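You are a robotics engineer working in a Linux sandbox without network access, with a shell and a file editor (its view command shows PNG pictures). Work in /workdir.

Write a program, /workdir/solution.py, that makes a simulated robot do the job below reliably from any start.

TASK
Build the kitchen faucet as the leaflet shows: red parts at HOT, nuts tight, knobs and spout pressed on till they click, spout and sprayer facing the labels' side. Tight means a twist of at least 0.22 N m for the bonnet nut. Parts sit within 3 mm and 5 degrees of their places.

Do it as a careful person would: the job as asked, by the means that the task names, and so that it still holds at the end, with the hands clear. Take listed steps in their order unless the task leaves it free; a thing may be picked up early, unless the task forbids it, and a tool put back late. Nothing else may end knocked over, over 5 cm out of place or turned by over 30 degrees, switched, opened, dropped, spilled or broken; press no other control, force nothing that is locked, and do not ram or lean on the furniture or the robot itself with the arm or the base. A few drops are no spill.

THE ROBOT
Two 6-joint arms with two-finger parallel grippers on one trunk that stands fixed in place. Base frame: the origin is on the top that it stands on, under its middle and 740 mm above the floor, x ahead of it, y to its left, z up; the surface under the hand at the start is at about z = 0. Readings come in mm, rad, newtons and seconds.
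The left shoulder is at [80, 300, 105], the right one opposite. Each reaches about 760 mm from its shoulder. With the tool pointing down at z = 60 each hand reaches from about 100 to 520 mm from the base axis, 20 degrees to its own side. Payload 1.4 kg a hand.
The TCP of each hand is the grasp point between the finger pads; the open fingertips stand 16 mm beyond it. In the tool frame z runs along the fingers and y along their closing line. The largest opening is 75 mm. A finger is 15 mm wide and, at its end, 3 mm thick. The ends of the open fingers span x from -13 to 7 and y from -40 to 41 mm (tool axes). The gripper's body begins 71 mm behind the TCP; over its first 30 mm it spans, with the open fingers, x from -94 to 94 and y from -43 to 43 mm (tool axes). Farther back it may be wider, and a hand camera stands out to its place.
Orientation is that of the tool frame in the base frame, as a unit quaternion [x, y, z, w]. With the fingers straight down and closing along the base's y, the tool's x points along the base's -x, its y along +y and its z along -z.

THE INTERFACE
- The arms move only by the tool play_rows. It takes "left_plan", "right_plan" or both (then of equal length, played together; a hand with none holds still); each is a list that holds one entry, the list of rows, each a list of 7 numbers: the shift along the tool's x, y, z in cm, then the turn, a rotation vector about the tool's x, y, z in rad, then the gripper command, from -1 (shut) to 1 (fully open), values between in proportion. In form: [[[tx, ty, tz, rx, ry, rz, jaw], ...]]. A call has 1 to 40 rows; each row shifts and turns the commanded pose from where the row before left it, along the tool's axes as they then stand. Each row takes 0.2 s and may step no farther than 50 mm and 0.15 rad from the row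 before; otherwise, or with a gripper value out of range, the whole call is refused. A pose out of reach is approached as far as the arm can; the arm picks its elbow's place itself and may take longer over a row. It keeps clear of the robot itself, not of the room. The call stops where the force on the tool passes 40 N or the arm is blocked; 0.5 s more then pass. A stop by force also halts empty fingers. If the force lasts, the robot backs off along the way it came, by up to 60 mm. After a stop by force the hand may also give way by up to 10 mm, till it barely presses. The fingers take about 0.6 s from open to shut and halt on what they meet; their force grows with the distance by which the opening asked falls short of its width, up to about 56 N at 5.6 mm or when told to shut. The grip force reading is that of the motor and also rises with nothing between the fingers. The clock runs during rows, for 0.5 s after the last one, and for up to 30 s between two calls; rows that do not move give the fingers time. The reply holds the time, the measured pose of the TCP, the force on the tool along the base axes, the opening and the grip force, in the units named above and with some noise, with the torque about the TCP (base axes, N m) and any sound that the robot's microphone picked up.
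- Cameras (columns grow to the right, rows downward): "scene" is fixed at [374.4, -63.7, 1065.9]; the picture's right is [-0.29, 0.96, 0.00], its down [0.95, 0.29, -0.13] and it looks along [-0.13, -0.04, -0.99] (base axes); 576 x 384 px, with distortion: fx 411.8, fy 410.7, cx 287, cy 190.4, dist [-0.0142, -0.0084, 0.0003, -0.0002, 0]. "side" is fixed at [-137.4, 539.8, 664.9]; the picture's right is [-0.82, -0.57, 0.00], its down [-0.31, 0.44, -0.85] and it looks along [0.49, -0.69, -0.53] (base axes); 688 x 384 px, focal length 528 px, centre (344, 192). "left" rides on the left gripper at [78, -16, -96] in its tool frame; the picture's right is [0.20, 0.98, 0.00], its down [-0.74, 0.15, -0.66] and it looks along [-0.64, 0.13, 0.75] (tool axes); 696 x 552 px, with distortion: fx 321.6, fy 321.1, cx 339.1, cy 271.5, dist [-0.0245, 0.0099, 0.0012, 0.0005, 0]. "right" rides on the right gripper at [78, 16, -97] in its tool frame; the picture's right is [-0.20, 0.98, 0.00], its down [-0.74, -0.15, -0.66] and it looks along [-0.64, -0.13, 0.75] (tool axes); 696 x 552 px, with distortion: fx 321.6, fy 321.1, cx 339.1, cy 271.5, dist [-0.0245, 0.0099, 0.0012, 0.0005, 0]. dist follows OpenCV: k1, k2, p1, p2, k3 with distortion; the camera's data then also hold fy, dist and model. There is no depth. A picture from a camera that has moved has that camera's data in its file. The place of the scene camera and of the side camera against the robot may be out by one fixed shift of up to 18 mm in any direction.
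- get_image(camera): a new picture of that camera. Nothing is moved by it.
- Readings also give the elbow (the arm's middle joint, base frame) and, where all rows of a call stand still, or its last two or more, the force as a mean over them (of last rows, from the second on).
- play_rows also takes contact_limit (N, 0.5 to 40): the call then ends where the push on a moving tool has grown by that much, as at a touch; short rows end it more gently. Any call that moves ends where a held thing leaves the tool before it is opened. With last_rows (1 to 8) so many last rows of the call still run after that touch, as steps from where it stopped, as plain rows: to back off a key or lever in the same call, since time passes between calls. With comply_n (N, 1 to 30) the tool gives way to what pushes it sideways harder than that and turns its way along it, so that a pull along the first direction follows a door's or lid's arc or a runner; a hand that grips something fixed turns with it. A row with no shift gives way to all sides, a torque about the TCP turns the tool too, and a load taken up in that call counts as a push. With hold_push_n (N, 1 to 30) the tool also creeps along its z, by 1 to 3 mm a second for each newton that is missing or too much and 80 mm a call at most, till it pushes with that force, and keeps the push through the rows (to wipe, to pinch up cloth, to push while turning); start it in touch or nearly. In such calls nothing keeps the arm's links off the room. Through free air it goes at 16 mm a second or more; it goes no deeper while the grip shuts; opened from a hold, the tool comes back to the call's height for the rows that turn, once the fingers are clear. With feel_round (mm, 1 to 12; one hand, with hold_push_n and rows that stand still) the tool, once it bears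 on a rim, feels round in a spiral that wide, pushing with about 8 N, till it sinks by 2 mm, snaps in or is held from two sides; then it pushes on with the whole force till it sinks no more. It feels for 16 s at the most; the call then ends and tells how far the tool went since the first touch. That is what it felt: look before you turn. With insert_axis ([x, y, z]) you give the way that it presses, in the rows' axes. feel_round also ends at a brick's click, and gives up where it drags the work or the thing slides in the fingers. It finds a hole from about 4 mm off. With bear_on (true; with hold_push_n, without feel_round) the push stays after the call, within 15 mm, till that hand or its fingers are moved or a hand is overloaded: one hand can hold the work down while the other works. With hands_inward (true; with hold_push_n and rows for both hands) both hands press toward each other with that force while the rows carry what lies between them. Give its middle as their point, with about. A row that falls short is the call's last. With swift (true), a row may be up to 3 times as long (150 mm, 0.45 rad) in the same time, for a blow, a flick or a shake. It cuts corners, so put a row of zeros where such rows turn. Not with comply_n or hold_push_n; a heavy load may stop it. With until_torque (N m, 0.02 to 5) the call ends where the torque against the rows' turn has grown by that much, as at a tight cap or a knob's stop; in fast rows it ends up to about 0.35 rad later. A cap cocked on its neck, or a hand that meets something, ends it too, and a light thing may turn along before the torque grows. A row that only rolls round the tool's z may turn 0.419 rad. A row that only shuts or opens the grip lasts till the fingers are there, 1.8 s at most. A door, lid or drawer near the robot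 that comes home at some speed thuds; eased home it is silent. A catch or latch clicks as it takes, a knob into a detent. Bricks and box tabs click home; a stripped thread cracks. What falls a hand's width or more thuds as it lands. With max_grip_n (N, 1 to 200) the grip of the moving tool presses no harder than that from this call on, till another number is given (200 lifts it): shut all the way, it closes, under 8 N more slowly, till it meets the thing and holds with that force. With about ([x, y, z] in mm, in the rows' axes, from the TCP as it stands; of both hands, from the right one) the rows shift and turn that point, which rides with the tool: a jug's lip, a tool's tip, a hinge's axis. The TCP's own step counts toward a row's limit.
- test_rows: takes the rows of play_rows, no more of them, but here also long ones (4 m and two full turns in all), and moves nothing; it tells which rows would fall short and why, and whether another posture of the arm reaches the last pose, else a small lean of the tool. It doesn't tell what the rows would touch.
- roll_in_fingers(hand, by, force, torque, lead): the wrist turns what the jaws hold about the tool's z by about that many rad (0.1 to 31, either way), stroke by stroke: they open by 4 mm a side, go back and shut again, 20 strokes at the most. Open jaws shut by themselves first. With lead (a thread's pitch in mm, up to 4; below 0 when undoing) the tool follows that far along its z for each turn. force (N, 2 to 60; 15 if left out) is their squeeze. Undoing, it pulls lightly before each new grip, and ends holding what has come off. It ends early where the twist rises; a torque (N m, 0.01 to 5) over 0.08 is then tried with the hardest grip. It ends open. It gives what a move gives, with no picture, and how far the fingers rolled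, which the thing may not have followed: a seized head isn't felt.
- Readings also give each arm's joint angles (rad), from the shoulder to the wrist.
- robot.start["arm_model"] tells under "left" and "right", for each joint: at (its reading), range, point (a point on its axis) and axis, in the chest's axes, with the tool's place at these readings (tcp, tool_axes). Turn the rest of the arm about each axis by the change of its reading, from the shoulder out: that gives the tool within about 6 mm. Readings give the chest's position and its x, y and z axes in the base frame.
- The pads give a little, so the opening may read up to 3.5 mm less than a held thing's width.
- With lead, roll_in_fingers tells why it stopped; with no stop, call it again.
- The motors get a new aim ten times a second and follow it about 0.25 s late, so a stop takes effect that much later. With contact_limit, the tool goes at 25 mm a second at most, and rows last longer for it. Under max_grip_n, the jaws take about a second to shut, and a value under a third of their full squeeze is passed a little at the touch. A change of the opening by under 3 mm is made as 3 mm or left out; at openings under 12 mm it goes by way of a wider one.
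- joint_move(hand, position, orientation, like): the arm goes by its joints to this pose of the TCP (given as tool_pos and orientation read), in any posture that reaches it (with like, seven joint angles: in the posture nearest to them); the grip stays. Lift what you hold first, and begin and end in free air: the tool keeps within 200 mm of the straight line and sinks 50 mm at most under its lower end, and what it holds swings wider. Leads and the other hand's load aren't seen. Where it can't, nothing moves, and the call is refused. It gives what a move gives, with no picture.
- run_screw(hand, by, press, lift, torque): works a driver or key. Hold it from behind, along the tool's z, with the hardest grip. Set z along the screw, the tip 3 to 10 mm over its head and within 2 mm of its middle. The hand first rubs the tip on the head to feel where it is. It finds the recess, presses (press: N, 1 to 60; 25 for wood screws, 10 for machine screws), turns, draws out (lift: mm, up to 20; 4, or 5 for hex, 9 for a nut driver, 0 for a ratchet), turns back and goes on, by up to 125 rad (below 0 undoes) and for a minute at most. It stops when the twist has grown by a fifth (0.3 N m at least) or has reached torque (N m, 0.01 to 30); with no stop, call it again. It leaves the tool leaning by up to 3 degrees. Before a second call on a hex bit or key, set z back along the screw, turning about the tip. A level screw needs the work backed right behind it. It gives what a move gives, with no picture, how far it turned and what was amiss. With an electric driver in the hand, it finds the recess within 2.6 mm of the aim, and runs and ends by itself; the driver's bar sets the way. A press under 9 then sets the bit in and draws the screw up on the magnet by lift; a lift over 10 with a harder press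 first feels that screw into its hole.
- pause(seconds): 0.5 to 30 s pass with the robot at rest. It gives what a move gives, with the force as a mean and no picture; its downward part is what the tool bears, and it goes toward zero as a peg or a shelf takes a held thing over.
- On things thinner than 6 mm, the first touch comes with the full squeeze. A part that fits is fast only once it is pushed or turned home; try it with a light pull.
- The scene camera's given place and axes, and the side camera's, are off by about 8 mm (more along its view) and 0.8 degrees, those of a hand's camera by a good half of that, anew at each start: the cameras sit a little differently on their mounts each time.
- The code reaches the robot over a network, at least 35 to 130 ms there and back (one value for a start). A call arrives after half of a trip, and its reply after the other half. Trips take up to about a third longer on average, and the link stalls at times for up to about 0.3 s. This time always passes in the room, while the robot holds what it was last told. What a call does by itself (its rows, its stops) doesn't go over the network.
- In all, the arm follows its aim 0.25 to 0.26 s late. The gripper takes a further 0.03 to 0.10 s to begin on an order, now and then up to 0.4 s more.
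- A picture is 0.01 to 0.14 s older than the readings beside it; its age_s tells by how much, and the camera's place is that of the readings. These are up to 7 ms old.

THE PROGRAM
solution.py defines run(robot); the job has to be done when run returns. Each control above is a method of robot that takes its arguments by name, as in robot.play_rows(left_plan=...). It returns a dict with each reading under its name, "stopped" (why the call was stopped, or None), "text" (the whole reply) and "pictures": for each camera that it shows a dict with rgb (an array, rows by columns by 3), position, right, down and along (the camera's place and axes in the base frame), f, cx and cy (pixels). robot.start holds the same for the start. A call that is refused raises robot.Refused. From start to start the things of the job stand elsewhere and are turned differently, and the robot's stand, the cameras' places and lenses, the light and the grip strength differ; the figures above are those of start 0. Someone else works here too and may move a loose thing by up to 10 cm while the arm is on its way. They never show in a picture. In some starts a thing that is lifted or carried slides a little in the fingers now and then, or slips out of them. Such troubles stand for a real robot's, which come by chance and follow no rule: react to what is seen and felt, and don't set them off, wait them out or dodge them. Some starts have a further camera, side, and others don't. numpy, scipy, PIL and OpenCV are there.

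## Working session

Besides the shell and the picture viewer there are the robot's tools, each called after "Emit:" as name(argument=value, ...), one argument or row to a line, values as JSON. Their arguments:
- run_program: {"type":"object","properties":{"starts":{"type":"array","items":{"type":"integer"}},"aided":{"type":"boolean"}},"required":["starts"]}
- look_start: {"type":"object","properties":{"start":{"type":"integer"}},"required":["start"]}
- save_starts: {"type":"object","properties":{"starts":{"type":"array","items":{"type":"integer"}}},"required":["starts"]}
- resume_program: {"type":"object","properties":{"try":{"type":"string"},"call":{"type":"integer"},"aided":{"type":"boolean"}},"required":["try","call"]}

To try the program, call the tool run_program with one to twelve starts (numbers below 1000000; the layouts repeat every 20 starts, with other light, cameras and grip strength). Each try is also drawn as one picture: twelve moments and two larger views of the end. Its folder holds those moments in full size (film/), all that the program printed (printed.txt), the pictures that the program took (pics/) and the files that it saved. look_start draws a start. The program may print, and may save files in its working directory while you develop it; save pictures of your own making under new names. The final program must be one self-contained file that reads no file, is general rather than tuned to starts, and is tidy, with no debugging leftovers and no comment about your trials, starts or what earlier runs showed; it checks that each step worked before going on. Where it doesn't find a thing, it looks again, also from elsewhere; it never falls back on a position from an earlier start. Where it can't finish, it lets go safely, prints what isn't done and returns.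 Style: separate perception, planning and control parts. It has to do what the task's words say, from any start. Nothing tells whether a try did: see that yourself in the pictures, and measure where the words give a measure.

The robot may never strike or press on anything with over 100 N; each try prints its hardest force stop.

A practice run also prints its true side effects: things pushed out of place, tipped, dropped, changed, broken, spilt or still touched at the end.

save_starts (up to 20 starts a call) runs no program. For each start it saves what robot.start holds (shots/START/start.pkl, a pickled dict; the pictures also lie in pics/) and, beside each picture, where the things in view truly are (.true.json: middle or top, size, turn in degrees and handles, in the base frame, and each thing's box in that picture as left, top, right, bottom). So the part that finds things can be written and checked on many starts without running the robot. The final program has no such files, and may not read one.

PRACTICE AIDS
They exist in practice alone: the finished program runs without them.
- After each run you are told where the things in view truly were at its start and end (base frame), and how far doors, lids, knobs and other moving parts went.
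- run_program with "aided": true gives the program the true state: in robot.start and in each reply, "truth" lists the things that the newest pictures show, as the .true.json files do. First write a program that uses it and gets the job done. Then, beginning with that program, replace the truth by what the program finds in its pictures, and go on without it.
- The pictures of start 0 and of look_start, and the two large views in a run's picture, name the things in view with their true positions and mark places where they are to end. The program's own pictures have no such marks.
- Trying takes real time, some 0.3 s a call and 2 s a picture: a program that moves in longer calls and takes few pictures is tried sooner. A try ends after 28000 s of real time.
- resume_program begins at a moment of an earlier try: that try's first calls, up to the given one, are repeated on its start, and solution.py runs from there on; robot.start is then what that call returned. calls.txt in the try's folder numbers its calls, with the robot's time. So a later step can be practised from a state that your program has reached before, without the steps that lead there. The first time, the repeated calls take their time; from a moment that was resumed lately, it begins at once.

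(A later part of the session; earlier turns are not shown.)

```bash
cd /workdir && ./crop 4 1.3 60 0 420 330 054_start908 596 603 605 609 612 620 626 633 642 656 684 693 && cat src/34_world.py src/30_view.py
```

```text
# ======================================================================================
# Perception: where the hands, the cameras and the things truly are
# ======================================================================================

def doubt(across, up, lean, yaw):
    """The spreads of a pose: sideways and upward in mm, lean and yaw in degrees."""
    return np.array([across, across, up, lean * DEG, lean * DEG, yaw * DEG])


def read_joints(reply, hand):
    """The joint readings, with the left arm's mirrored back, and refined by the finer reading of the tool's place."""
    joints = np.array(reply[hand + "_joint angles"], float)[[0, 1, 3, 4, 5, 6]]
    if hand == "left":
        joints = joints * [-1, 1, 1, 1, -1, -1] + [0, 0, 0, 0, np.pi, 0]
    places = tool_pose(hand, joints + np.vstack([np.zeros(6), 1e-4 * np.eye(6)]))[:, :3, 3]
    slopes = (places[1:] - places[0]) / 1e-4
    return joints + slopes @ np.linalg.solve(slopes.T @ slopes + 1e4 * np.eye(3), reply[hand + "_tool_pos"] - places[0])


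class Posture:
    """One or many sets of an arm's joint readings."""

    def __init__(self, hand, joints):
        self.hand, self.joints, self.levers = hand, joints, levers(hand, joints)


class Thing:
    """A rigid thing. Its anchor is its pose on its parent: the base (None), a hand, or another thing."""
    SIZE_DOUBT = 0.001

    def __init__(self, name, shape, symmetry=2 * np.pi):
        self.name, self.shape, self.symmetry, self.parent, self.anchor = name, shape, symmetry, None, None
        self.spots = {colour: scattered(shape.skin(3.0, colour), 150) for colour in shape.colours if colour != "chrome"}
        self.points = scattered(shape.skin(3.0), int(min(40 + shape.radius, 200)))

    def period(self, rest):
        """The turn on the table after which it looks the same in a rest; 0 if it is round."""
        return self.symmetry if rest in (UPRIGHT, UPSIDE_DOWN) else 2 * np.pi

    def lies_alike(self, a, b):
        """Whether it fills the same space, the same way up, at two poses."""
        return a[:3, 2] @ b[:3, 2] > 0.95 and self.shape.distance(carry(inverse(a) @ b, self.points)).max() < 7


Fit = namedtuple("Fit", "support likeness share")


class World:
    """The best knowledge of every pose, with the errors of the arms' readings and of the cameras' places."""
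    OFFSETS, SAG = np.array([0.6, 0.7, 1.1, 1.8, 1.5, 3.0]) * DEG, np.array([0, 1, 1, 1, 1, 0]) * 0.5 * DEG
    PLAY = np.array([0.14, 0.06, 0.06, 0.09, 0.1, 0.1]) * DEG
    TINT_BINS = np.arange(0.04, 0.3, 0.01), np.arange(0.14, 0.38, 0.01)

    def __init__(self, start):
        self.belief, self.things, self.clutter = Belief(), [], None
        self.postures, self.gaps, self.looked_from, self.stated, self.table_tints = {}, {}, {}, {}, {}
        self.read(start)
        for hand in HANDS:
            self.belief.restart((hand, "joints"), np.r_[self.OFFSETS, self.SAG / 2 + 1e-6], np.r_[np.zeros(6), self.SAG])
            self.belief.restart((hand, "base"), doubt(15, 8, 0.35, 0.01), [0, 0, 0, 0, -0.75 * DEG, 0])
            self.belief.restart((hand, "play"), self.PLAY)
            self.belief.restart((hand, "camera"), doubt(5, 5, 0.35, 0.35))
            self.stated[hand] = inverse(tool_pose(hand, self.joints(hand))) @ stated_pose(start["pictures"][hand])
            self.looked_from[hand], self.table_tints[hand] = self.postures[hand], 0
        for hand in HANDS:
            self.belief.learn(lambda x: self.frame(hand, x)[:3, 3], start[hand + "_tool_pos"], 2.0)

    def read(self, reply):
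        for hand in HANDS:
            self.postures[hand], self.gaps[hand] = Posture(hand, read_joints(reply, hand)), reply[hand + "_finger_gap"]

    def joints(self, hand):
        return self.postures[hand].joints

    def group(self, key, unknowns=None):
        return (self.belief.mean if unknowns is None else unknowns)[self.belief.slots[key]]

    def play_kept(self, posture):
        """The share of each joint's play, as last seen, that still holds in this posture."""
        moved = posture.joints - self.looked_from[posture.hand].joints
        return np.exp(-(moved / 0.005) ** 2 - np.linalg.norm(moved, axis=-1, keepdims=True) / 0.4)

    def joint_errors(self, posture, unknowns=None):
        errors, play = self.group((posture.hand, "joints"), unknowns), self.group((posture.hand, "play"), unknowns)
        return errors[:6] + errors[6:] * posture.levers + self.play_kept(posture) * play

    def footing(self, hand, unknowns=None):
        """How the whole arm is displaced from where its readings have it."""
        return nudged(pose(SHOULDER[hand]), self.group((hand, "base"), unknowns)) @ pose(-SHOULDER[hand])

    def tool(self, posture, unknowns=None):
        """The tool's true pose at one or many sets of readings."""
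        joints = posture.joints + self.joint_errors(posture, unknowns)
        return self.footing(posture.hand, unknowns) @ tool_pose(posture.hand, joints)

    def balls(self, posture, gap):
        """The true centres, and the radii, of the balls that fill an arm at one or many sets of readings."""
        centres, radii = arm_balls(posture.hand, posture.joints + self.joint_errors(posture), gap)
        return carry(self.footing(posture.hand), centres), radii

    def readings_for(self, hand, tool):
        """The joint readings at one or many true poses of the tool."""
        joints = joints_for(hand, inverse(self.footing(hand)) @ tool)
        return joints - self.joint_errors(Posture(hand, joints - self.joint_errors(Posture(hand, joints))))

    def frame(self, of, unknowns=None):
        """The true pose of a hand's tool or of a thing."""
        if of in HANDS:
            return self.tool(self.postures[of], unknowns)
        return np.eye(4) if of is None else self.frame(of.parent, unknowns) @ self.seat(of, unknowns)

    def seat(self, thing, unknowns=None):
        """The thing's pose on its parent. In a hand it turns about the fingers, elsewhere about its own origin."""
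        change = self.group(thing, unknowns)
        return nudge(change) @ thing.anchor if thing.parent in HANDS else nudged(thing.anchor, change)

    def mount(self, hand, unknowns=None):
        return nudged(CAMERA_MOUNT[hand], self.group((hand, "camera"), unknowns))

    def camera(self, posture, unknowns=None):
        return self.tool(posture, unknowns) @ self.mount(posture.hand, unknowns)

    def middle(self, thing):
        return carry(self.frame(thing), thing.shape.middle)

    def keys(self, of):
        if of in HANDS:
            return [(of, "base"), (of, "joints"), (of, "play")]
        return [of] + self.keys(of.parent) if of else []

    def put(self, thing, frame, spread, parent=None):
        """Starts afresh with a thing at a pose on a parent."""
        thing.parent, thing.anchor = parent, frame
        self.belief.restart(thing, spread)
        self.belief.restart((thing, "size"), [thing.SIZE_DOUBT])
        if thing not in self.things:
            self.things.append(thing)

    def state(self):
        return self.belief.mean.copy(), self.belief.covariance.copy(), dict(self.looked_from)

    def restore(self, state):
        self.belief.mean, self.belief.covariance = (np.pad(part, (0, len(self.belief.mean) - len(part))) for part in state[:2])
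        self.looked_from = dict(state[2])

    def forget(self, thing):
        self.things = [other for other in self.things if thing not in self.keys(other)]

    def held_by(self, hand):
        return next((thing for thing in self.things if thing.parent == hand), None)

    def view(self, hand, picture):
        """Makes a view of a new picture, with the robot's own gripper masked and its colours sorted."""
        self.postures[hand] = Posture(hand, joints_for(hand, stated_pose(picture) @ inverse(self.stated[hand])))
        view = View(picture, self.postures[hand], self.camera(self.postures[hand]))
        for piece in gripper_pieces(hand, self.gaps[hand]):
            view.cover(view.clear, carry(self.frame(hand), piece), 3)
        for other in HANDS:
            centres, radii = self.balls(self.postures[other], self.gaps[other])
            thick = radii > (35 if other == hand else 10)
            for centre, radius in zip(centres[thick], radii[thick]):
                view.cover(view.clear, centre + (radius + 10) * BALL, 1)
        tint = tints(view.rgb)
        maps = colour_maps(tint - self.table_tint(view, tint).astype(np.float32), ramp(view.rgb.max(2), 235, 250))
        view.colours = {colour: (255 * likeness + 0.5).astype(np.uint8) for colour, likeness in maps.items()}
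        return view

    def table_tint(self, view, tint):
        """The commonest wood-like tint on the table, over all of this camera's pictures."""
        local = carry(inverse(view.camera), lattice([np.arange(40.0, 560, 8), np.arange(-600.0, 400, 8), [0.0]]))
        pixels = view.pixels(local[local[:, 2] > 50])
        found = sample(tint, pixels[view.shows(pixels)])
        counts = np.histogram2d(found[:, 0], found[:, 1], self.TINT_BINS)[0]
        self.table_tints[view.posture.hand] += ndimage.gaussian_filter(counts, 1.5)
        peak = np.unravel_index(self.table_tints[view.posture.hand].argmax(), counts.shape)
        hue = np.array([bins[k] + 0.005 for bins, k in zip(self.TINT_BINS, peak)])
        wood = found[np.linalg.norm(found[:, :2] - hue, axis=1) < 0.05]
        return np.r_[hue, np.median(wood[:, 2]) if len(wood) > 40 else np.median(tint[..., 2]) + 0.2]

    def unexplained(self, view, colours=None):
        """A mask of the view's pixels that show neither the robot nor a known thing, or none of these colours on it."""
        mask = view.clear.copy()
        for shape, frame in [(STAND, np.eye(4))] + [(thing.shape, self.frame(thing)) for thing in self.things]:
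            for colour, piece in shape.pieces:
                if colours is None or colour in colours:
                    view.cover(mask, carry(frame, piece), 2)
        return mask

    def attend(self, view):
        """Turns to a view: the joints' play there is only partly what it was in the view before."""
        hand = view.posture.hand
        if self.looked_from[hand] is not view.posture:
            kept = self.play_kept(view.posture)
            self.belief.loosen((hand, "play"), self.PLAY * np.sqrt(1.02 - kept ** 2), kept)
            self.belief.loosen((hand, "joints"), np.r_[self.OFFSETS, self.SAG] * 0.01)
            self.looked_from[hand] = view.posture

    def visible(self, view, thing, points, unknowns):
        """Which of the thing's points nothing else hides."""
        camera = self.camera(view.posture, unknowns)
        places = carry(self.frame(thing, unknowns), points)
        local = carry(inverse(camera), places)
        keep = (local[:, 2] > 20) & view.shows(view.pixels(local))
        for other in self.things:
            if other is not thing and keep.any():
                inward = inverse(self.frame(other, unknowns))
                keep[keep] = ~other.shape.hides(carry(inward, places[keep]), carry(inward, camera[:3, 3]), 0.8)
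        return keep

    def sight(self, view, thing):
        """The share of a thing that a view should show."""
        return self.visible(view, thing, thing.points[:30], self.belief.mean).mean()

    def outline(self, view, thing, unknowns):
        """The edges that a thing should show. It may look a little larger or smaller than it is, as if nearer or farther."""
        def to_camera(x):
            frame = inverse(self.camera(view.posture, x)) @ self.frame(thing, x)
            return pose(self.group((thing, "size"), x) * carry(frame, thing.shape.middle)) @ frame

        hand, eye = view.posture.hand, inverse(to_camera(unknowns))[:3, 3]
        spacing = max(1.2, 3 * np.linalg.norm(eye - thing.shape.middle) / view.focal[0])
        points, directions = thing.shape.edges(eye, spacing)
        keep = self.visible(view, thing, points, unknowns)
        if keep.sum() < 12:
            return None
        keys = {(hand, "camera"), (thing, "size")} | set(self.keys(hand)) ^ set(self.keys(thing))
        return Outline(view, points[keep], directions[keep], to_camera, unknowns, self.belief.columns(keys), keep.mean())

    def spots(self, view, thing, unknowns):
        """Points of each colour that show on the thing."""
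        eye, found = carry(inverse(self.frame(thing, unknowns)), self.camera(view.posture, unknowns)[:3, 3]), {}
        for colour, points in thing.spots.items():
            points = points[thing.shape.distance(points + 3 * unit(eye - points)) > 1.2]
            points = points[~thing.shape.hides(points, eye)]
            points = points[self.visible(view, thing, points, unknowns)]
            if len(points) > 3:
                found[colour] = points[::-(-len(points) // 40)]
        return found

    def best_fit(self, outline, spots, tries):
        """Searches the outline's range of doubt and fits it at the likeliest places; gives the best unknowns."""
        fits = [self.belief.fit([outline], (4, 2.5), guess)[0] for guess in self.belief.guesses(outline, spots, tries)]
        fits.append(self.belief.fit([outline], (2,))[0])
        return max(fits, key=lambda x: outline.support(x) + 0.5 * overall(outline.likeness(x, spots)))

    def measure(self, view, thing, least=0.45, tries=3):
        """Fits a thing to a view, and learns from that if at least so much of its outline is there."""
        self.attend(view)
        outline = self.outline(view, thing, self.belief.mean)
        if outline is None:
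            return Fit(0.0, {}, 0.0)
        spots = self.spots(view, thing, self.belief.mean)
        unknowns = self.best_fit(outline, spots, tries)
        outline = self.outline(view, thing, unknowns) or outline
        unknowns, covariance = self.belief.fit([outline], (3, 2), unknowns)
        fit = Fit(outline.support(unknowns), outline.likeness(unknowns, spots), outline.share)
        if fit.support >= least:
            self.belief.mean, self.belief.covariance = unknowns, covariance
        return fit

    def follow(self, view, thing, spreads):
        """Measures a thing with more and more doubt added, and keeps the best fit. Tells whether that is a fair one;
        where the colours agree, fainter edges will do."""
        before, best, state = self.state(), 0.0, None
        for number, spread in enumerate(spreads):
            if number < 2 or best < 0.6:
                self.restore(before)
                self.belief.loosen(thing, spread)
                fit = self.measure(view, thing, 0.0, 4)
                support = fit.support - number * max(0.05, 0.03 / (fit.share + 0.01))
                support += 0.1 * ramp(min(fit.likeness.values(), default=0.0), 0.4, 0.7)
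                if support > best:
                    best, state = support, self.state()
        self.restore(state if best > 0.4 else before)
        return best > 0.4

    def better_yaw(self, view, thing):
        """Tries all yaws of a thing whose yaw shows only in small features. Tells whether another one was taken."""
        anchor, yaws, merits = thing.anchor, wrap(np.arange(0, thing.symmetry, 6 * DEG), thing.symmetry), []
        for yaw in yaws:
            thing.anchor = anchor @ spin(z=yaw)
            outline = self.outline(view, thing, self.belief.mean)
            merits.append(outline.boldness(self.belief.mean) if outline else 0.0)
        better = max(merits) > merits[0] + 3
        thing.anchor = anchor @ spin(z=yaws[np.argmax(merits)]) if better else anchor
        return better

    def measure_mount(self, hand, pictures):
        """Finds the camera's place on the tool from the open fingers; a mean of pictures blurs their background."""
        blend = dict(pictures[0], rgb=np.mean([picture["rgb"] for picture in pictures], 0))
        outline = Outline(View(blend, None, np.eye(4)), *finger_edges(hand, FULL_GAP),
                          lambda x: inverse(self.mount(hand, x)), self.belief.mean,
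                          self.belief.columns([(hand, "camera")]))
        self.belief.mean, self.belief.covariance = self.belief.fit([outline], (2, 2), self.best_fit(outline, {}, 6))
        return outline.support(self.belief.mean)

# ======================================================================================
# Perception: pictures and the fitting of outlines
# ======================================================================================

CONTRAST = np.array([[0.33, 0.34, 0.33], [1.1, -1.1, 0.0], [0.45, 0.45, -0.9]], np.float32)


def stated_pose(picture):
    u, _, v = np.linalg.svd(np.array([picture["right"], picture["down"], picture["along"]], float).T)
    return pose(picture["position"], u @ v)


def ramp(values, start, end):
    return np.clip((values - start) / (end - start), 0, 1)


def tints(rgb):
    """For each pixel the logarithms of red over green, of green over blue, and of green."""
    red, green, blue = np.moveaxis(np.log(cv2.GaussianBlur(rgb, (0, 0), 0.7) + 8), -1, 0)
    return np.stack([red - green, green - blue, green], -1)


def colour_maps(tint, glare):
    """How much each pixel looks like each of the kit's colours, from its tint relative to the table's."""
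    u, v, light = np.moveaxis(tint, -1, 0)
    red, blue = ramp(u - np.maximum(v, 0), 0.2, 0.45), ramp(-u - v, 0.4, 0.65)
    brass, grey = ramp(v - u + np.clip(u, 0, 0.2), 0.18, 0.38), ramp(-u - v, 0.1, 0.22) * (1 - blue)
    table = ramp(np.hypot(u, v), 0.1, 0.05) * ramp(light, -1.5, -1.1)
    table = np.maximum(table, 0.5 * glare * (1 - brass) * (1 - red) * (1 - blue))
    unrest = np.sqrt(np.abs(cv2.GaussianBlur(light ** 2, (0, 0), 2) - cv2.GaussianBlur(light, (0, 0), 2) ** 2))
    return {"red": red, "blue": blue, "brass": brass, "white": grey * ramp(light, -0.9, -0.4),
            "chrome": np.maximum(grey, 0.7 * ramp(unrest, 0.1, 0.25) * (1 - brass)),
            "black": ramp(-u - v, 0.1, 0.22) * ramp(light, -0.3, -0.7),
            "wood": ramp(np.hypot(u - 0.13, v - 0.11), 0.135, 0.07),
            "stone": ramp(u - v, 0.03, 0.09) * (1 - red) * (1 - blue) * (1 - grey),
            "table": table, "bare": cv2.erode(table, np.ones((3, 3)))}


class View:
    """One picture, with the arm's posture and the pose of its camera."""

    def __init__(self, picture, posture, camera):
        self.posture, self.camera = posture, camera
        self.rgb = cv2.GaussianBlur(picture["rgb"].astype(np.float32), (0, 0), 0.6)
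        self.size = np.array(self.rgb.shape[1::-1])
        self.clear = np.pad(np.ones(self.size[::-1] - 8, np.uint8), 4)
        self.colours, self.blurred = {}, {}
        self.focal = np.array([picture["f"], picture.get("fy", picture["f"])], float)
        self.centre = np.array([picture["cx"], picture["cy"]], float)
        self.distortion = np.array(picture.get("dist", np.zeros(5)), float)

    def pixels(self, local):
        """Where points given in the camera's frame show in the picture."""
        xy = np.clip(local[..., :2] / np.maximum(local[..., 2:], 5.0), -2, 2)
        x, y = xy[..., 0], xy[..., 1]
        k1, k2, p1, p2, _ = self.distortion
        r2 = x * x + y * y
        gain = 1 + r2 * (k1 + k2 * r2)
        bent = np.stack([x * gain + 2 * p1 * x * y + p2 * (r2 + 2 * x * x),
                         y * gain + 2 * p2 * x * y + p1 * (r2 + 2 * y * y)], -1)
        return bent * self.focal + self.centre

    def project(self, points):
        return self.pixels(carry(inverse(self.camera), points))

    def cover(self, mask, corners, margin):
        """Clears in a mask what lies behind the convex body with these corners."""
        local = carry(inverse(self.camera), corners)
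        local = local[local[:, 2] > 5]
        if len(local) > 2:
            hull = cv2.convexHull(np.round(self.pixels(local)).astype(np.int32))
            cv2.fillConvexPoly(mask, hull, 0)
            cv2.polylines(mask, [hull], True, 0, 2 * margin)

    def shows(self, pixels):
        return sample(self.clear, pixels) > 0

    def likeness(self, colour, pixels, blur):
        key = colour, max(1, round(blur / 2))
        if key not in self.blurred:
            self.blurred[key] = cv2.GaussianBlur(self.colours[colour], (0, 0), key[1])
        return np.where(self.shows(pixels), sample(self.blurred[key], pixels) / 255, 0.3)

    def normals(self, local, directions):
        step = unit(self.pixels(local + 0.2 * directions) - self.pixels(local))
        return np.stack([-step[..., 1], step[..., 0]], -1)

    def edges(self, pixels, normals, window):
        """For each pixel the likeliest edge along its normal: the offset to it and its contrast."""
        steps = np.arange(-window - 1.5, window + 1.51, 0.5)
        sideways = normals[:, None, None, ::-1] * [1, -1] * np.array([-1.0, 0.0, 1.0])[:, None]
        places = pixels[:, None, None] + steps[:, None, None] * normals[:, None, None] + sideways
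        profile = sample(self.rgb, places).mean(2) @ CONTRAST.T
        slope = np.linalg.norm(profile[:, 2:] - profile[:, :-2], axis=2)
        level = profile[:, :, 0].mean(1, keepdims=True) + 15
        left, middle, right = slope[:, :-2], slope[:, 1:-1], slope[:, 2:]
        peak = (middle > left) & (middle >= right)
        merit = peak * np.sqrt(middle) * np.exp(-0.5 * (steps[2:-2] / window) ** 2 * 2)
        at = np.arange(len(pixels)), merit.argmax(1)
        bend = np.minimum(left[at] - 2 * middle[at] + right[at], -1e-6)
        offset = steps[2:-2][at[1]] + 0.25 * np.clip((left[at] - right[at]) / bend, -1, 1)
        return offset, peak[at] * middle[at] / level[:, 0]

    def contrast(self, pixels, normals, reach):
        """How strongly the picture changes across each pixel's normal, from 0 to 1."""
        a = sample(self.rgb, pixels + reach * normals) @ CONTRAST.T
        b = sample(self.rgb, pixels - reach * normals) @ CONTRAST.T
        change = np.linalg.norm(a - b, axis=-1) / (0.5 * (a[..., 0] + b[..., 0]) + 15)
        return np.where(self.shows(pixels), change / (change + 0.15), 0.25)
```

View /workdir/tmp/a.png

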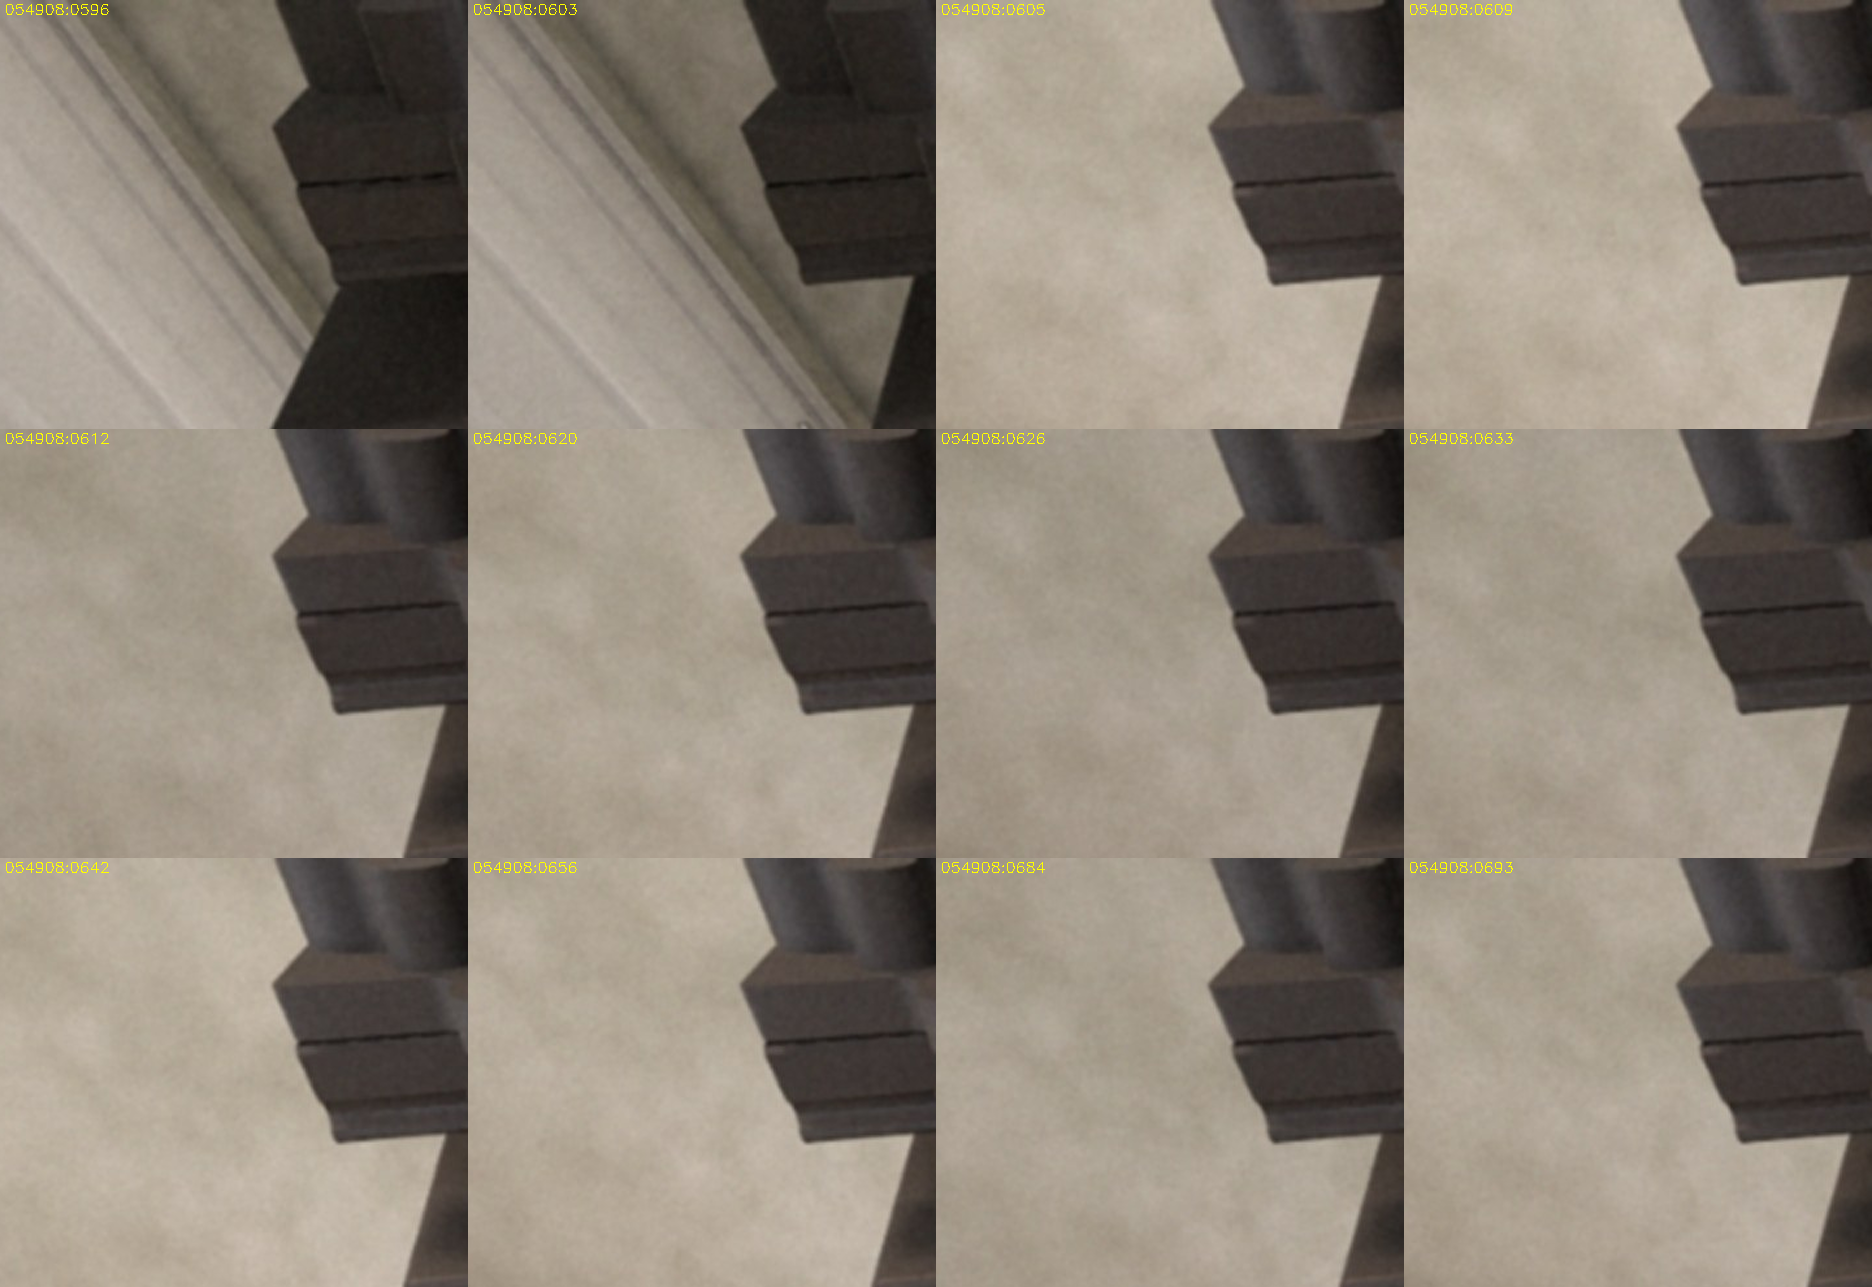

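```bash
cd /workdir && python3 -c "
import cv2;print(cv2.imread('runs/054_start908/o0612.jpg').shape)"; grep -n "def overlay" -A22 dev/hx.py; ./crop 4 0.8 480 380 1044 828 054_start908 596 603 605 609 612 620 626 633 642 656 684 693
```

```text
(1104, 1392, 3)
21:def overlay(W,v,things,path,zoom=None):
22-    im=cv2.convertScaleAbs(v.rgb[...,::-1],alpha=1.3);s=2;im=cv2.resize(im,None,fx=s,fy=s,interpolation=cv2.INTER_CUBIC)
23-    for t in things:
24-        o=W.outline(v,t,W.belief.mean)
25-        if o:
26-            for u in o.place(W.belief.mean)[0]: cv2.circle(im,tuple(np.round((u+.5)*s-.5).astype(int)),1,(0,255,0),-1)
27-    cv2.imwrite(path,im[::-1,::-1],[cv2.IMWRITE_JPEG_QUALITY,88])
28-def save(name,R,*objs):
29-    arms=[a for o in objs if isinstance(o,dict) for a in o.values() if isinstance(a,Arm)]
30-    for a in arms: a.robot=None
31-    pickle.dump((R.n,os.getcwd(),objs),open(f'/workdir/tmp/ck_{name}.pkl','wb'));print('checkpoint',name,'call',R.n,os.getcwd())
32-    for a in arms: a.robot=R
33-def load(name,robot):
34-    n,_,objs=pickle.load(open(f'/workdir/tmp/ck_{name}.pkl','rb'));R=Rec(robot,n)
35-    for o in objs:
36-        if isinstance(o,dict):
37-            for a in o.values():
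38-                if isinstance(a,Arm): a.robot=R
39-    return (R,*objs)
```

View /workdir/tmp/a.png

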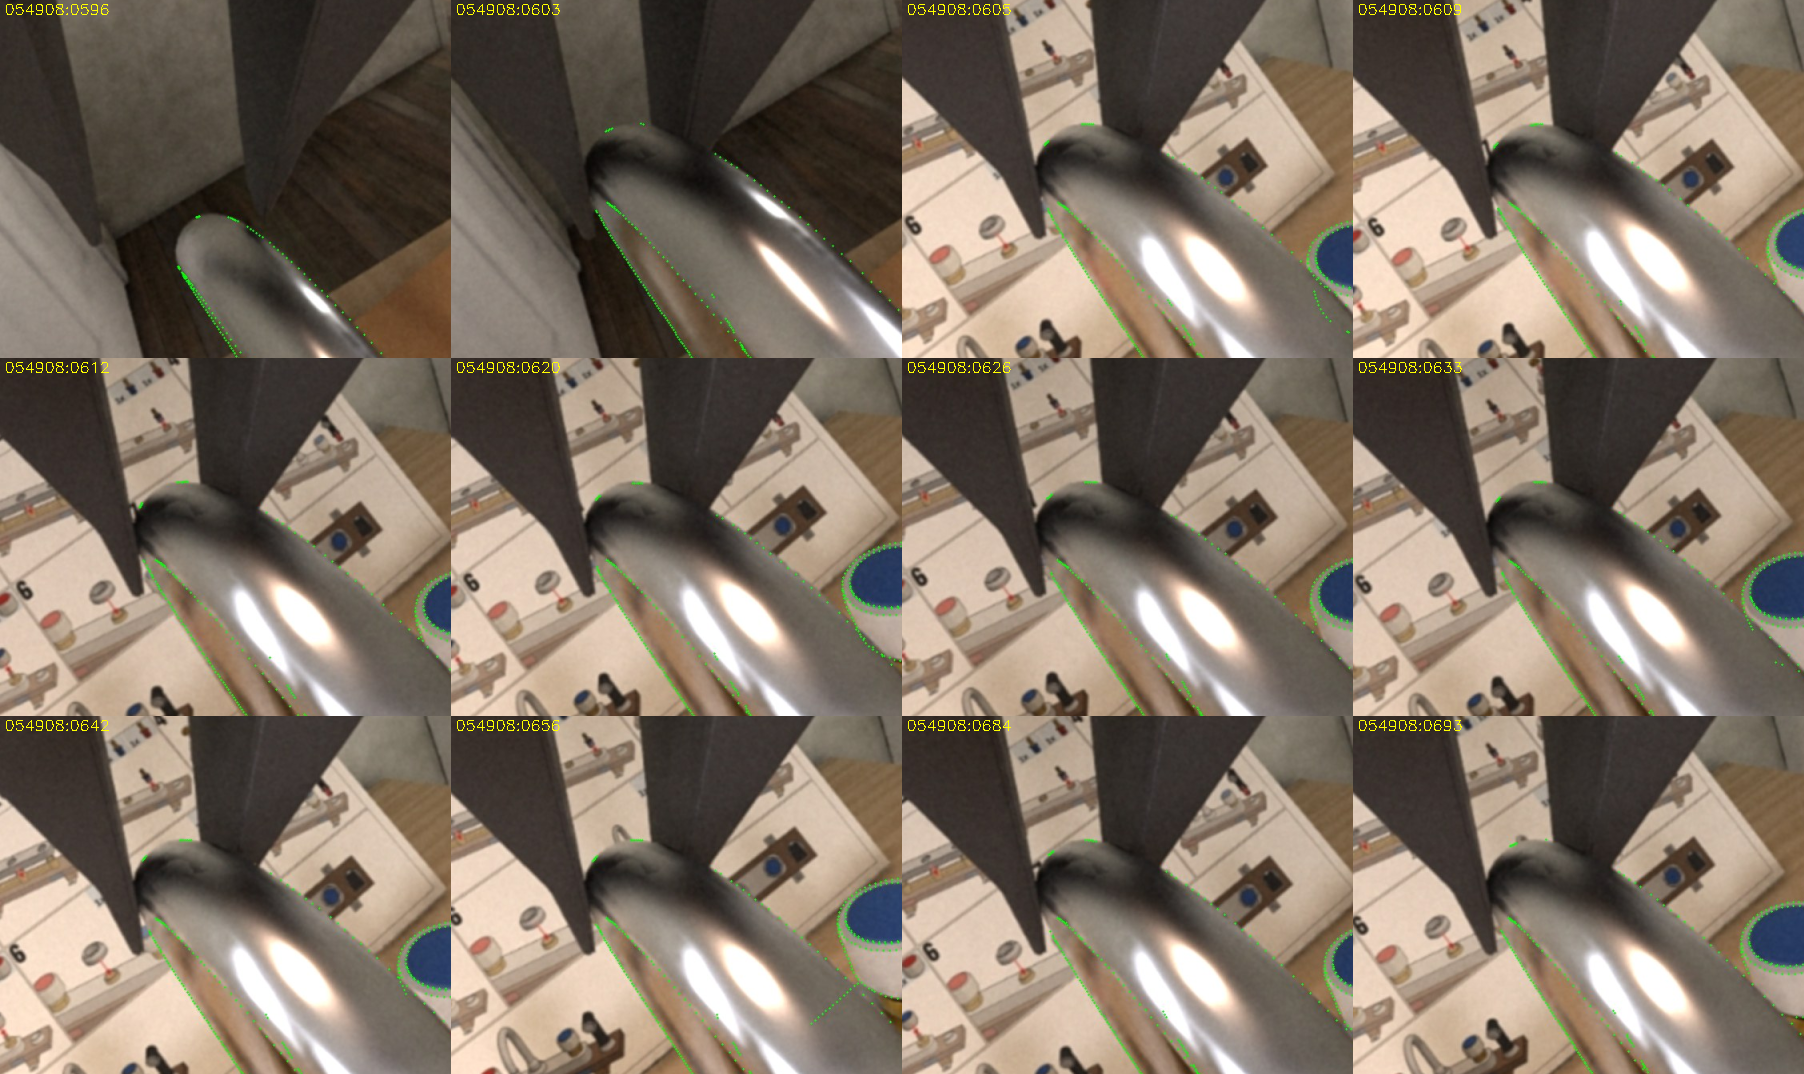

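```bash
cd /workdir && ./crop 4 0.85 640 720 1180 1104 054_start908 603 605 609 612 620 626 633 642 656 675 684 693
```

```text
(no output)
```

View /workdir/tmp/a.png

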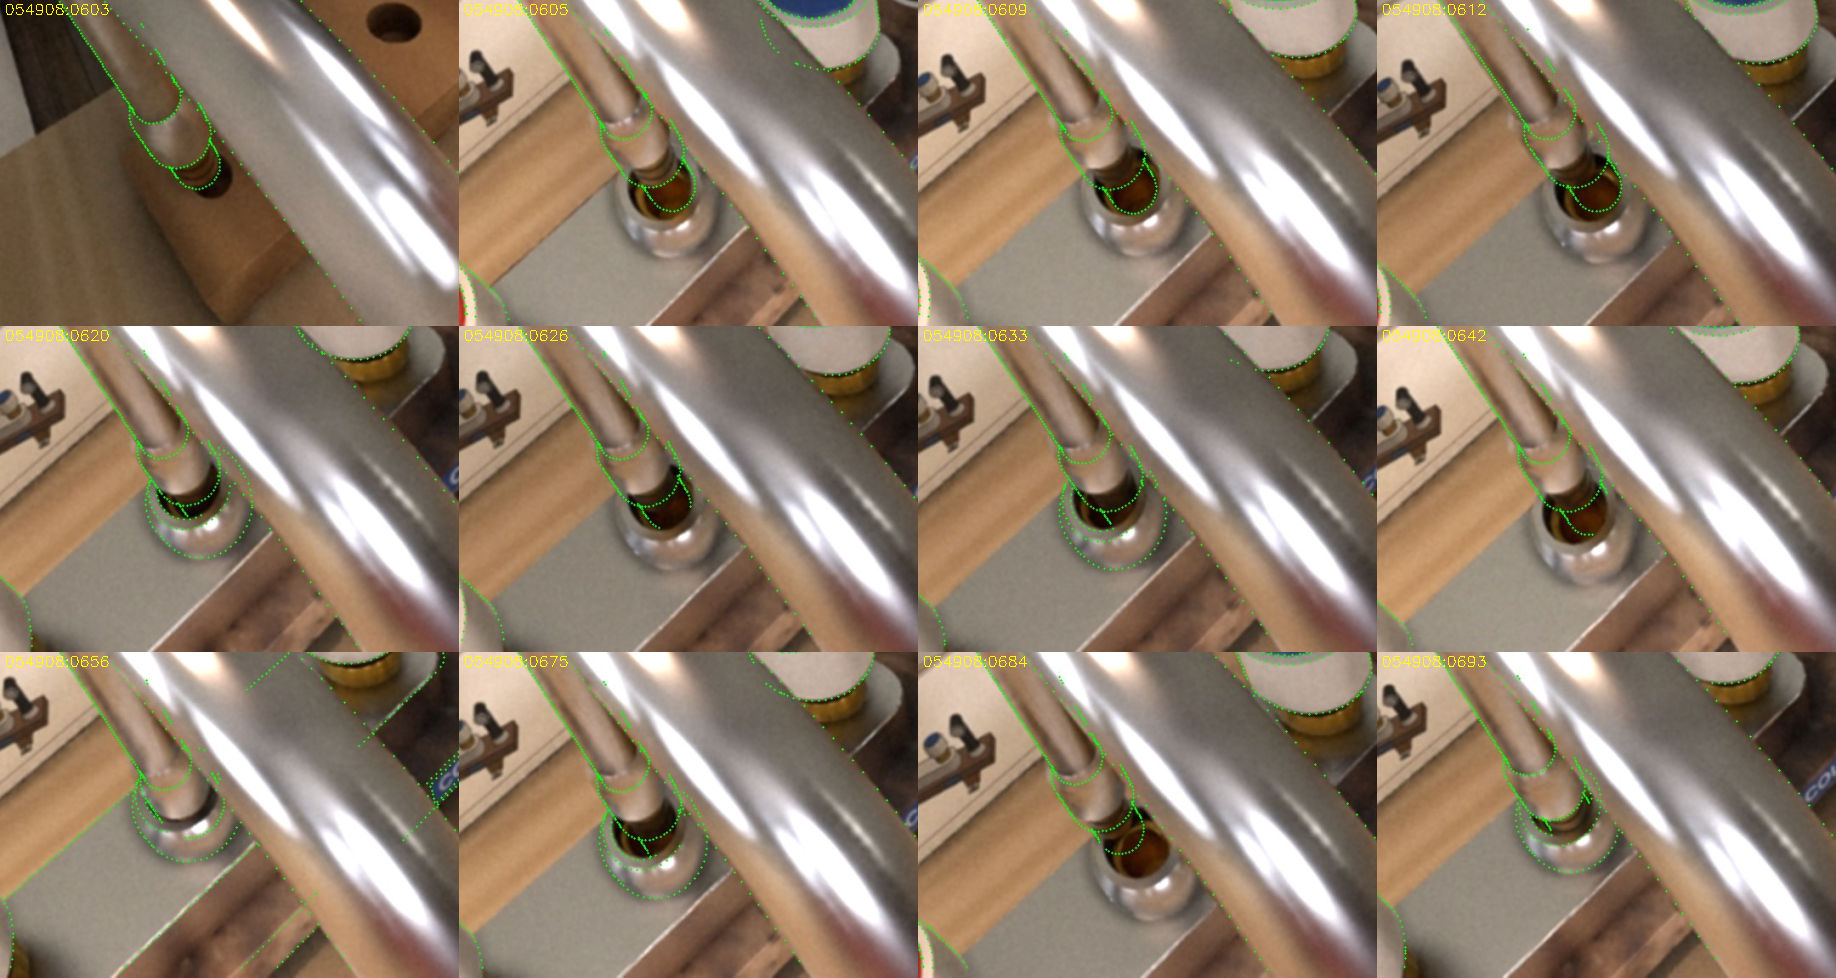

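```bash
cd /workdir && cat src/32_belief.py; sed -n 1,200p src/15_solids.py | grep -n "class Tube" -A48
```

```text
class Outline:
    """The edges that a thing shows in a view, and how they move with a filter's unknowns."""

    def __init__(self, view, points, directions, to_camera, unknowns, columns, share=1.0):
        self.view, self.points, self.directions, self.to_camera, self.share = view, points, directions, to_camera, share
        self.gains, frame = np.zeros((6, len(unknowns))), to_camera(unknowns)
        for column in columns:
            step = 1e-4 * (np.arange(len(unknowns)) == column)
            self.gains[:, column] = difference(to_camera(unknowns + step), frame) / 1e-4

    def place(self, unknowns, points=None):
        """The points' pixels, and how these move with a nudge of the thing in the camera's frame."""
        frame = self.to_camera(unknowns)
        local = carry(frame, self.points if points is None else points)
        depth = np.maximum(local[:, 2], 5.0)[:, None, None]
        slopes = np.concatenate([np.broadcast_to(np.eye(2), (len(local), 2, 2)), -local[:, :2, None] / depth], 2)
        slopes = slopes * self.view.focal[:, None] / depth
        return self.view.pixels(local), np.concatenate([slopes, np.cross((local - frame[:3, 3])[:, None], slopes)], 2)

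    def normals(self, unknowns):
        frame = self.to_camera(unknowns)
        return self.view.normals(carry(frame, self.points), self.directions @ frame[:3, :3].T)

    def match(self, unknowns, window):
        """For each point: how far its edge lies off, how a nudge changes that, and how far to trust it."""
        (pixels, slopes), normals = self.place(unknowns), self.normals(unknowns)
        offsets, contrast = self.view.edges(pixels, normals, window)
        trust = contrast ** 2 / (contrast ** 2 + 0.04 ** 2) * self.view.shows(pixels)
        return offsets, np.einsum("ni,nij->nj", normals, slopes), trust

    def likeness(self, unknowns, spots):
        """For each colour, how well the picture agrees with the thing's spots of it."""
        return {colour: self.view.likeness(colour, self.place(unknowns, points)[0], 1).mean() for colour, points in spots.items()}

    def boldness(self, unknowns):
        """The contrast across all of the outline, less what plain ground would give."""
        return np.sum(self.view.contrast(self.place(unknowns)[0], self.normals(unknowns), 1.3) - 0.33)

    def support(self, unknowns):
        """The share of the points that have an edge right where they show; long straight runs count less."""
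        offsets, _, trust = self.match(unknowns, 2)
        shown, normals = self.view.shows(self.place(unknowns)[0]), self.normals(unknowns)
        weights = shown / (0.2 + np.mean(np.exp(25 * ((normals @ normals[::3].T) ** 2 - 1)), 1))
        return weights @ (trust * (np.abs(offsets) < 0.9)) / max(weights.sum(), 25)


class Belief:
    """A Kalman filter over named groups of unknowns."""
    PIXEL_NOISE = 1.5

    def __init__(self):
        self.slots, self.mean, self.covariance = {}, np.zeros(0), np.zeros((0, 0))

    def restart(self, key, spread, mean=0.0):
        if key not in self.slots:
            self.slots[key] = slice(len(self.mean), len(self.mean) + len(spread))
            self.mean, self.covariance = np.pad(self.mean, (0, len(spread))), np.pad(self.covariance, (0, len(spread)))
        self.loosen(key, spread, keep=0.0)
        self.mean[self.slots[key]] = mean

    def loosen(self, key, spread, keep=1.0):
        """Keeps a share of a group's values and adds doubt to them."""
        slot, keep = self.slots[key], np.broadcast_to(keep, np.shape(spread))
        self.mean[slot] *= keep
        self.covariance[slot] *= keep[:, None]
        self.covariance[:, slot] *= keep
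        self.covariance[slot, slot] += np.diag(np.square(spread))

    def columns(self, keys):
        return [k for key in keys for k in range(len(self.mean))[self.slots[key]]]

    def learn(self, predict, observed, noise):
        """Takes in that a function of the unknowns was observed to have these values."""
        expected = predict(self.mean)
        slopes = np.array([predict(self.mean + step) - expected for step in 1e-4 * np.eye(len(self.mean))]).T / 1e-4
        cross = self.covariance @ slopes.T
        gain = cross @ np.linalg.inv(slopes @ cross + np.diag(np.broadcast_to(noise, expected.shape) ** 2))
        self.mean, self.covariance = self.mean + gain @ (observed - expected), self.covariance - gain @ cross.T

    def fit(self, outlines, windows, start=None):
        """The mean and covariance that the outlines' edges lead to; nothing is changed yet."""
        gains = np.vstack([outline.gains for outline in outlines])
        cross = self.covariance @ gains.T
        spread, unknowns = gains @ cross, self.mean if start is None else start
        for window in windows:
            matches = [outline.match(unknowns, window) for outline in outlines]
            offsets, trust = (np.concatenate([match[k] for match in matches]) for k in (0, 2))
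            slopes = block_diag(*[match[1] for match in matches])
            wanted = offsets + slopes @ gains @ (unknowns - self.mean)
            for scale in np.maximum(window * np.array([0.6, 0.4, 0.3, 0.2, 0.2]), 0.5):
                misses = wanted - slopes @ (gains @ (unknowns - self.mean))
                weighted = slopes.T * trust / (1 + (misses / scale) ** 2) ** 2 / self.PIXEL_NOISE ** 2
                told = weighted @ slopes
                share = np.linalg.inv(np.eye(len(told)) + told @ spread)
                unknowns = self.mean + cross @ share @ weighted @ wanted
        covariance = self.covariance - cross @ share @ told @ cross.T
        return unknowns, (covariance + covariance.T) / 2

    def guesses(self, outline, spots, count):
        """Searches the range of doubt, coarse to fine, for where the outline and its coloured spots fit best."""
        cross = self.covariance @ outline.gains.T
        sizes, axes = np.linalg.eigh(outline.gains @ cross)
        sizes = np.maximum(sizes, 1e-12)
        few = np.linspace(0, len(outline.points) - 1, min(len(outline.points), 120)).astype(int)
        pixels, slopes = (a[few] for a in outline.place(self.mean))
        normals, root = outline.normals(self.mean)[few], axes * np.sqrt(sizes)
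        _, reach, modes = np.linalg.svd(slopes.reshape(-1, 6) @ root / np.sqrt(len(few)), full_matrices=False)
        nudges = root @ modes.T
        spots = {colour: outline.place(self.mean, points) for colour, points in spots.items()}

        def merits(cells, step):
            total = outline.view.contrast(pixels + np.einsum("nij,cj->cni", slopes @ nudges, cells), normals, step).mean(1)
            for colour, (places, moves) in spots.items():
                places = places + np.einsum("nij,cj->cni", moves @ nudges, cells)
                total += outline.view.likeness(colour, places, step).mean(1) / len(spots)
            return total - 0.004 * np.sum(cells ** 2, 1)

        step = 1.5
        while np.prod(2 * np.floor(3.2 * reach / step) + 1) > 6000:
            step *= 1.25
        cells = lattice([np.arange(-n, n + 1) for n in np.floor(3.2 * reach / step)]) * step / reach
        cells = cells[np.linalg.norm(cells, axis=1) < 4]
        while True:
            cells = cells[spread_out(cells, merits(cells, step), step / reach, 3 * count)]
            if step < 2:
                break
            step /= 2
            around = lattice([(-1, 0, 1) if 2.5 * r > step else (0,) for r in reach]) * step / reach
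            cells = (cells[:, None] + around[np.count_nonzero(around, axis=1) <= 3]).reshape(-1, 6)
        return [self.mean + cross @ (axes / sizes) @ axes.T @ nudges @ cell for cell in cells[:count]]


def overall(likeness):
    """One measure for the likeness in all colours; chrome has none of its own."""
    return np.exp(np.mean(np.log(np.add(list(likeness.values()), 0.01)))) if likeness else 0.8


def spread_out(cells, merits, apart, count):
    """The numbers of the best cells, none of them a close neighbour of a better one."""
    chosen, merits = [], merits.copy()
    while len(chosen) < count and np.isfinite(merits.max()):
        chosen.append(merits.argmax())
        merits[np.all(np.abs(cells - cells[chosen[-1]]) < np.multiply(1.01, apart), 1)] = -np.inf
    return chosen
129:class Tube:
130-    """A round tube along a line of points."""
131-
132-    def __init__(self, line, radius, colour, frame=np.eye(4)):
133-        self.line, self.radius, self.colour, self.frame = np.array(line, float), radius, colour, frame
134-
135-    def distance(self, points):
136-        nearest = np.full(points.shape[:-1], np.inf)
137-        for a, b in zip(self.line, self.line[1:]):
138-            share = np.clip((points - a) @ (b - a) / np.sum((b - a) ** 2), 0, 1)
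139-            nearest = np.minimum(nearest, np.linalg.norm(points - a - share[..., None] * (b - a), axis=-1))
140-        return nearest - self.radius
141-
142-    def core(self, spacing):
143-        return stacked(along(a, b, spacing) for a, b in zip(self.line, self.line[1:]))
144-
145-    def skin(self, spacing):
146-        middles, directions = self.core(spacing)
147-        across = unit(np.cross(directions, [0.3, 1.0, 0.1]))
148-        return np.vstack([middles + self.radius * (c * across + s * np.cross(directions, across))
149-                          for c, s, _ in ring_of(self.radius, 0, spacing)[1]])
150-
151-    def pieces(self):
152-        return [np.vstack([a + self.radius * BALL, b + self.radius * BALL]) for a, b in zip(self.line, self.line[1:])]
153-
154-    def edges(self, eye, spacing):
155-        middles, directions = self.core(spacing)
156-        sight = eye - middles
157-        sight -= np.sum(sight * directions, 1, keepdims=True) * directions
158-        cosine = np.minimum(self.radius / np.linalg.norm(sight, axis=1, keepdims=True), 1)
159-        across = unit(np.cross(directions, sight)) * np.sqrt(1 - cosine ** 2)
160-        return stacked((middles + self.radius * (cosine * unit(sight) + sign * across), directions) for sign in (-1, 1))
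161-
162-
163-class Shape:
164-    """A rigid thing made of solids. The rough ones stand in the way, but their edges aren't relied on."""
165-    STEPS = np.r_[0.0, 0.6, 1.2, 2.0, np.geomspace(3, 200, 36)]
166-
167-    def __init__(self, *exact, rough=()):
168-        self.exact, self.solids = exact, (*exact, *rough)
169-        self.inward = [inverse(s.frame) for s in self.solids]
170-        points = self.skin(6.0)
171-        self.middle = (points.min(0) + points.max(0)) / 2
172-        self.radius = np.linalg.norm(points - self.middle, axis=1).max() + 3
173-        self.box = points.min(0) - 3, points.max(0) + 3
174-        self.colours = sorted({solid.colour for solid in self.solids} - {None})
175-        self.pieces = [(solid.colour, carry(solid.frame, piece)) for solid in self.solids for piece in solid.pieces()]
176-
177-    def skin(self, spacing, colour=None):
```

```bash
cd /workdir
for r in 909 910 913 914; do echo == $r; grep "!!\|MISSING" runs/054_start$r/log.txt | cut -c1-150; done; echo; for r in runs/05[124]_* runs/04[567]_*; do echo -n "$(basename $r) "; grep RIM $r/log.txt | sed 's/.*RIM //; s/ \[.*//' | sort | uniq -c | tr '\n' ' ' | tr -s ' '; echo; done
```

```text
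== 909
[170 345s] !! bonnet nut: stopped in row 6 (left hand): the held thing left the tool; the commanded pose is now the measured one
[221 486s] !! bonnet nut: stopped in row 4 (left hand): the held thing left the tool; the commanded pose is now the measured one
== 910
[388 748s] !! spout ring: a move was refused: it found no way there; nothing moved
[432 825s] !! spout ring: a move was refused: it found no way there; nothing moved
== 913
== 914
[105 224s] !! blue cartridge: the fingers met something at the blue cartridge
[430 869s] !! blue knob: the fingers met something at the blue knob

051_start801 
051_start806  22 blue cartridge 8 blue knob 
051_start807  1 spout 
051_start813 
051_start815  3 blue knob 1 spout ring 
051_start819  2 spout 
052_start821 
052_start826 
052_start832 
052_start835 
052_start837 
052_start839 
054_start908  23 spout 
054_start909 
054_start910  4 spout 
054_start911 
054_start913  1 bonnet nut 
054_start914  3 spout 
045_start601 
045_start603 
045_start604  7 blue knob 
045_start606 
045_start608  1 spout 
045_start619 
046_start639  1 bonnet nut 
046_start640 
046_start642 
046_start645 
046_start647 
046_start649  1 bonnet nut 
047_start650 
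047_start651  1 red knob 
047_start652  1 spout 
047_start653  1 blue cartridge 
047_start654 
047_start655  18 spout 
```

```bash
cd /workdir && ./lg 054_start910 380 392 -s -r -t; ./lg 054_start910 424 434 -s -r -t; echo; ./lg 054_start914 92 108 -s -r -t;  ./lg 054_start914 418 431 -s -r -t
```

```text
380 left blue knob [0.6 0.8 0.9 0.0]
380 accept True blue knob [0.6 0.8 0.9 0.0]
380 STEP 7 spout ring
380 route r [13]
382 see r rin .74 0.3/0.0; rin .74 0.3/0.2
382 tight r [4] own arm@11
384 >> right hand out of reach, approached as far as the arm can: row 1 (row 1: the arm would meet the robot's body; short by 7.0 mm and 0.0 rad)
386 >> right hand out of reach, approached as far as the arm can: row 1 (row 1: the arm would meet the robot's body; short by 6.0 mm and 0.0 rad)
388 >> right hand out of reach, approached as far as the arm can: row 2 (row 2: the arm would meet the robot's body; short by 4.0 mm and 0.035 rad)
388 !! spout ring: a move was refused: it found no way there; nothing moved
392 route r [12]
426 >> left hand out of reach, approached as far as the arm can: row 11 (row 11: the arm would meet the robot's body; short by 11.0 mm and 0.017 rad)
427 see l rin .69 0.8/0.1; rin .69 1.0/0.5
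427 route l [24]
429 >> left hand out of reach, approached as far as the arm can: row 1 (row 1: the arm would meet the robot's body; short by 8.0 mm and 0.017 rad)
432 >> left hand out of reach, approached as far as the arm can: row 2 (row 2: the arm would meet the robot's body; short by 11.0 mm and 0.017 rad)
432 !! spout ring: a move was refused: it found no way there; nothing moved

92 route r [40, 26]
96 see r kno .51 1.1/0.2; car .58 2.7/0.2; car .72 2.5/0.5
96 route r [25]
100 settled x2 [-0.0 0.4 -0.8] [-0.0 -0.1 -0.0]
101 see r kno .38 0.0/0.0; car .70 1.6/0.2; car .70 1.8/0.3
103 settled x2 [-0.0 -0.8 1.7] [0.1 0.0 0.1]
105 felt [-0.7 -0.1 -5.9] [-0.4 0.3 0.1] F [-1.7, -0.8, -1.8]
105 !! blue cartridge: the fingers met something at the blue cartridge
418 see r kno .61 2.6/0.7; kno .61 2.5/0.9
418 route r [27]
424 settled x4 [0.5 0.4 1.9] [0.2 0.0 -0.1]
425 see r kno .56 1.7/0.3; kno .60 1.7/1.4
428 settled x3 [0.4 1.1 3.9] [0.3 -0.2 0.2]
430 felt [0.9 2.1 6.6] [0.6 -0.3 0.1] F [-1.9, -3.9, 0.0]
430 !! blue knob: the fingers met something at the blue knob
```

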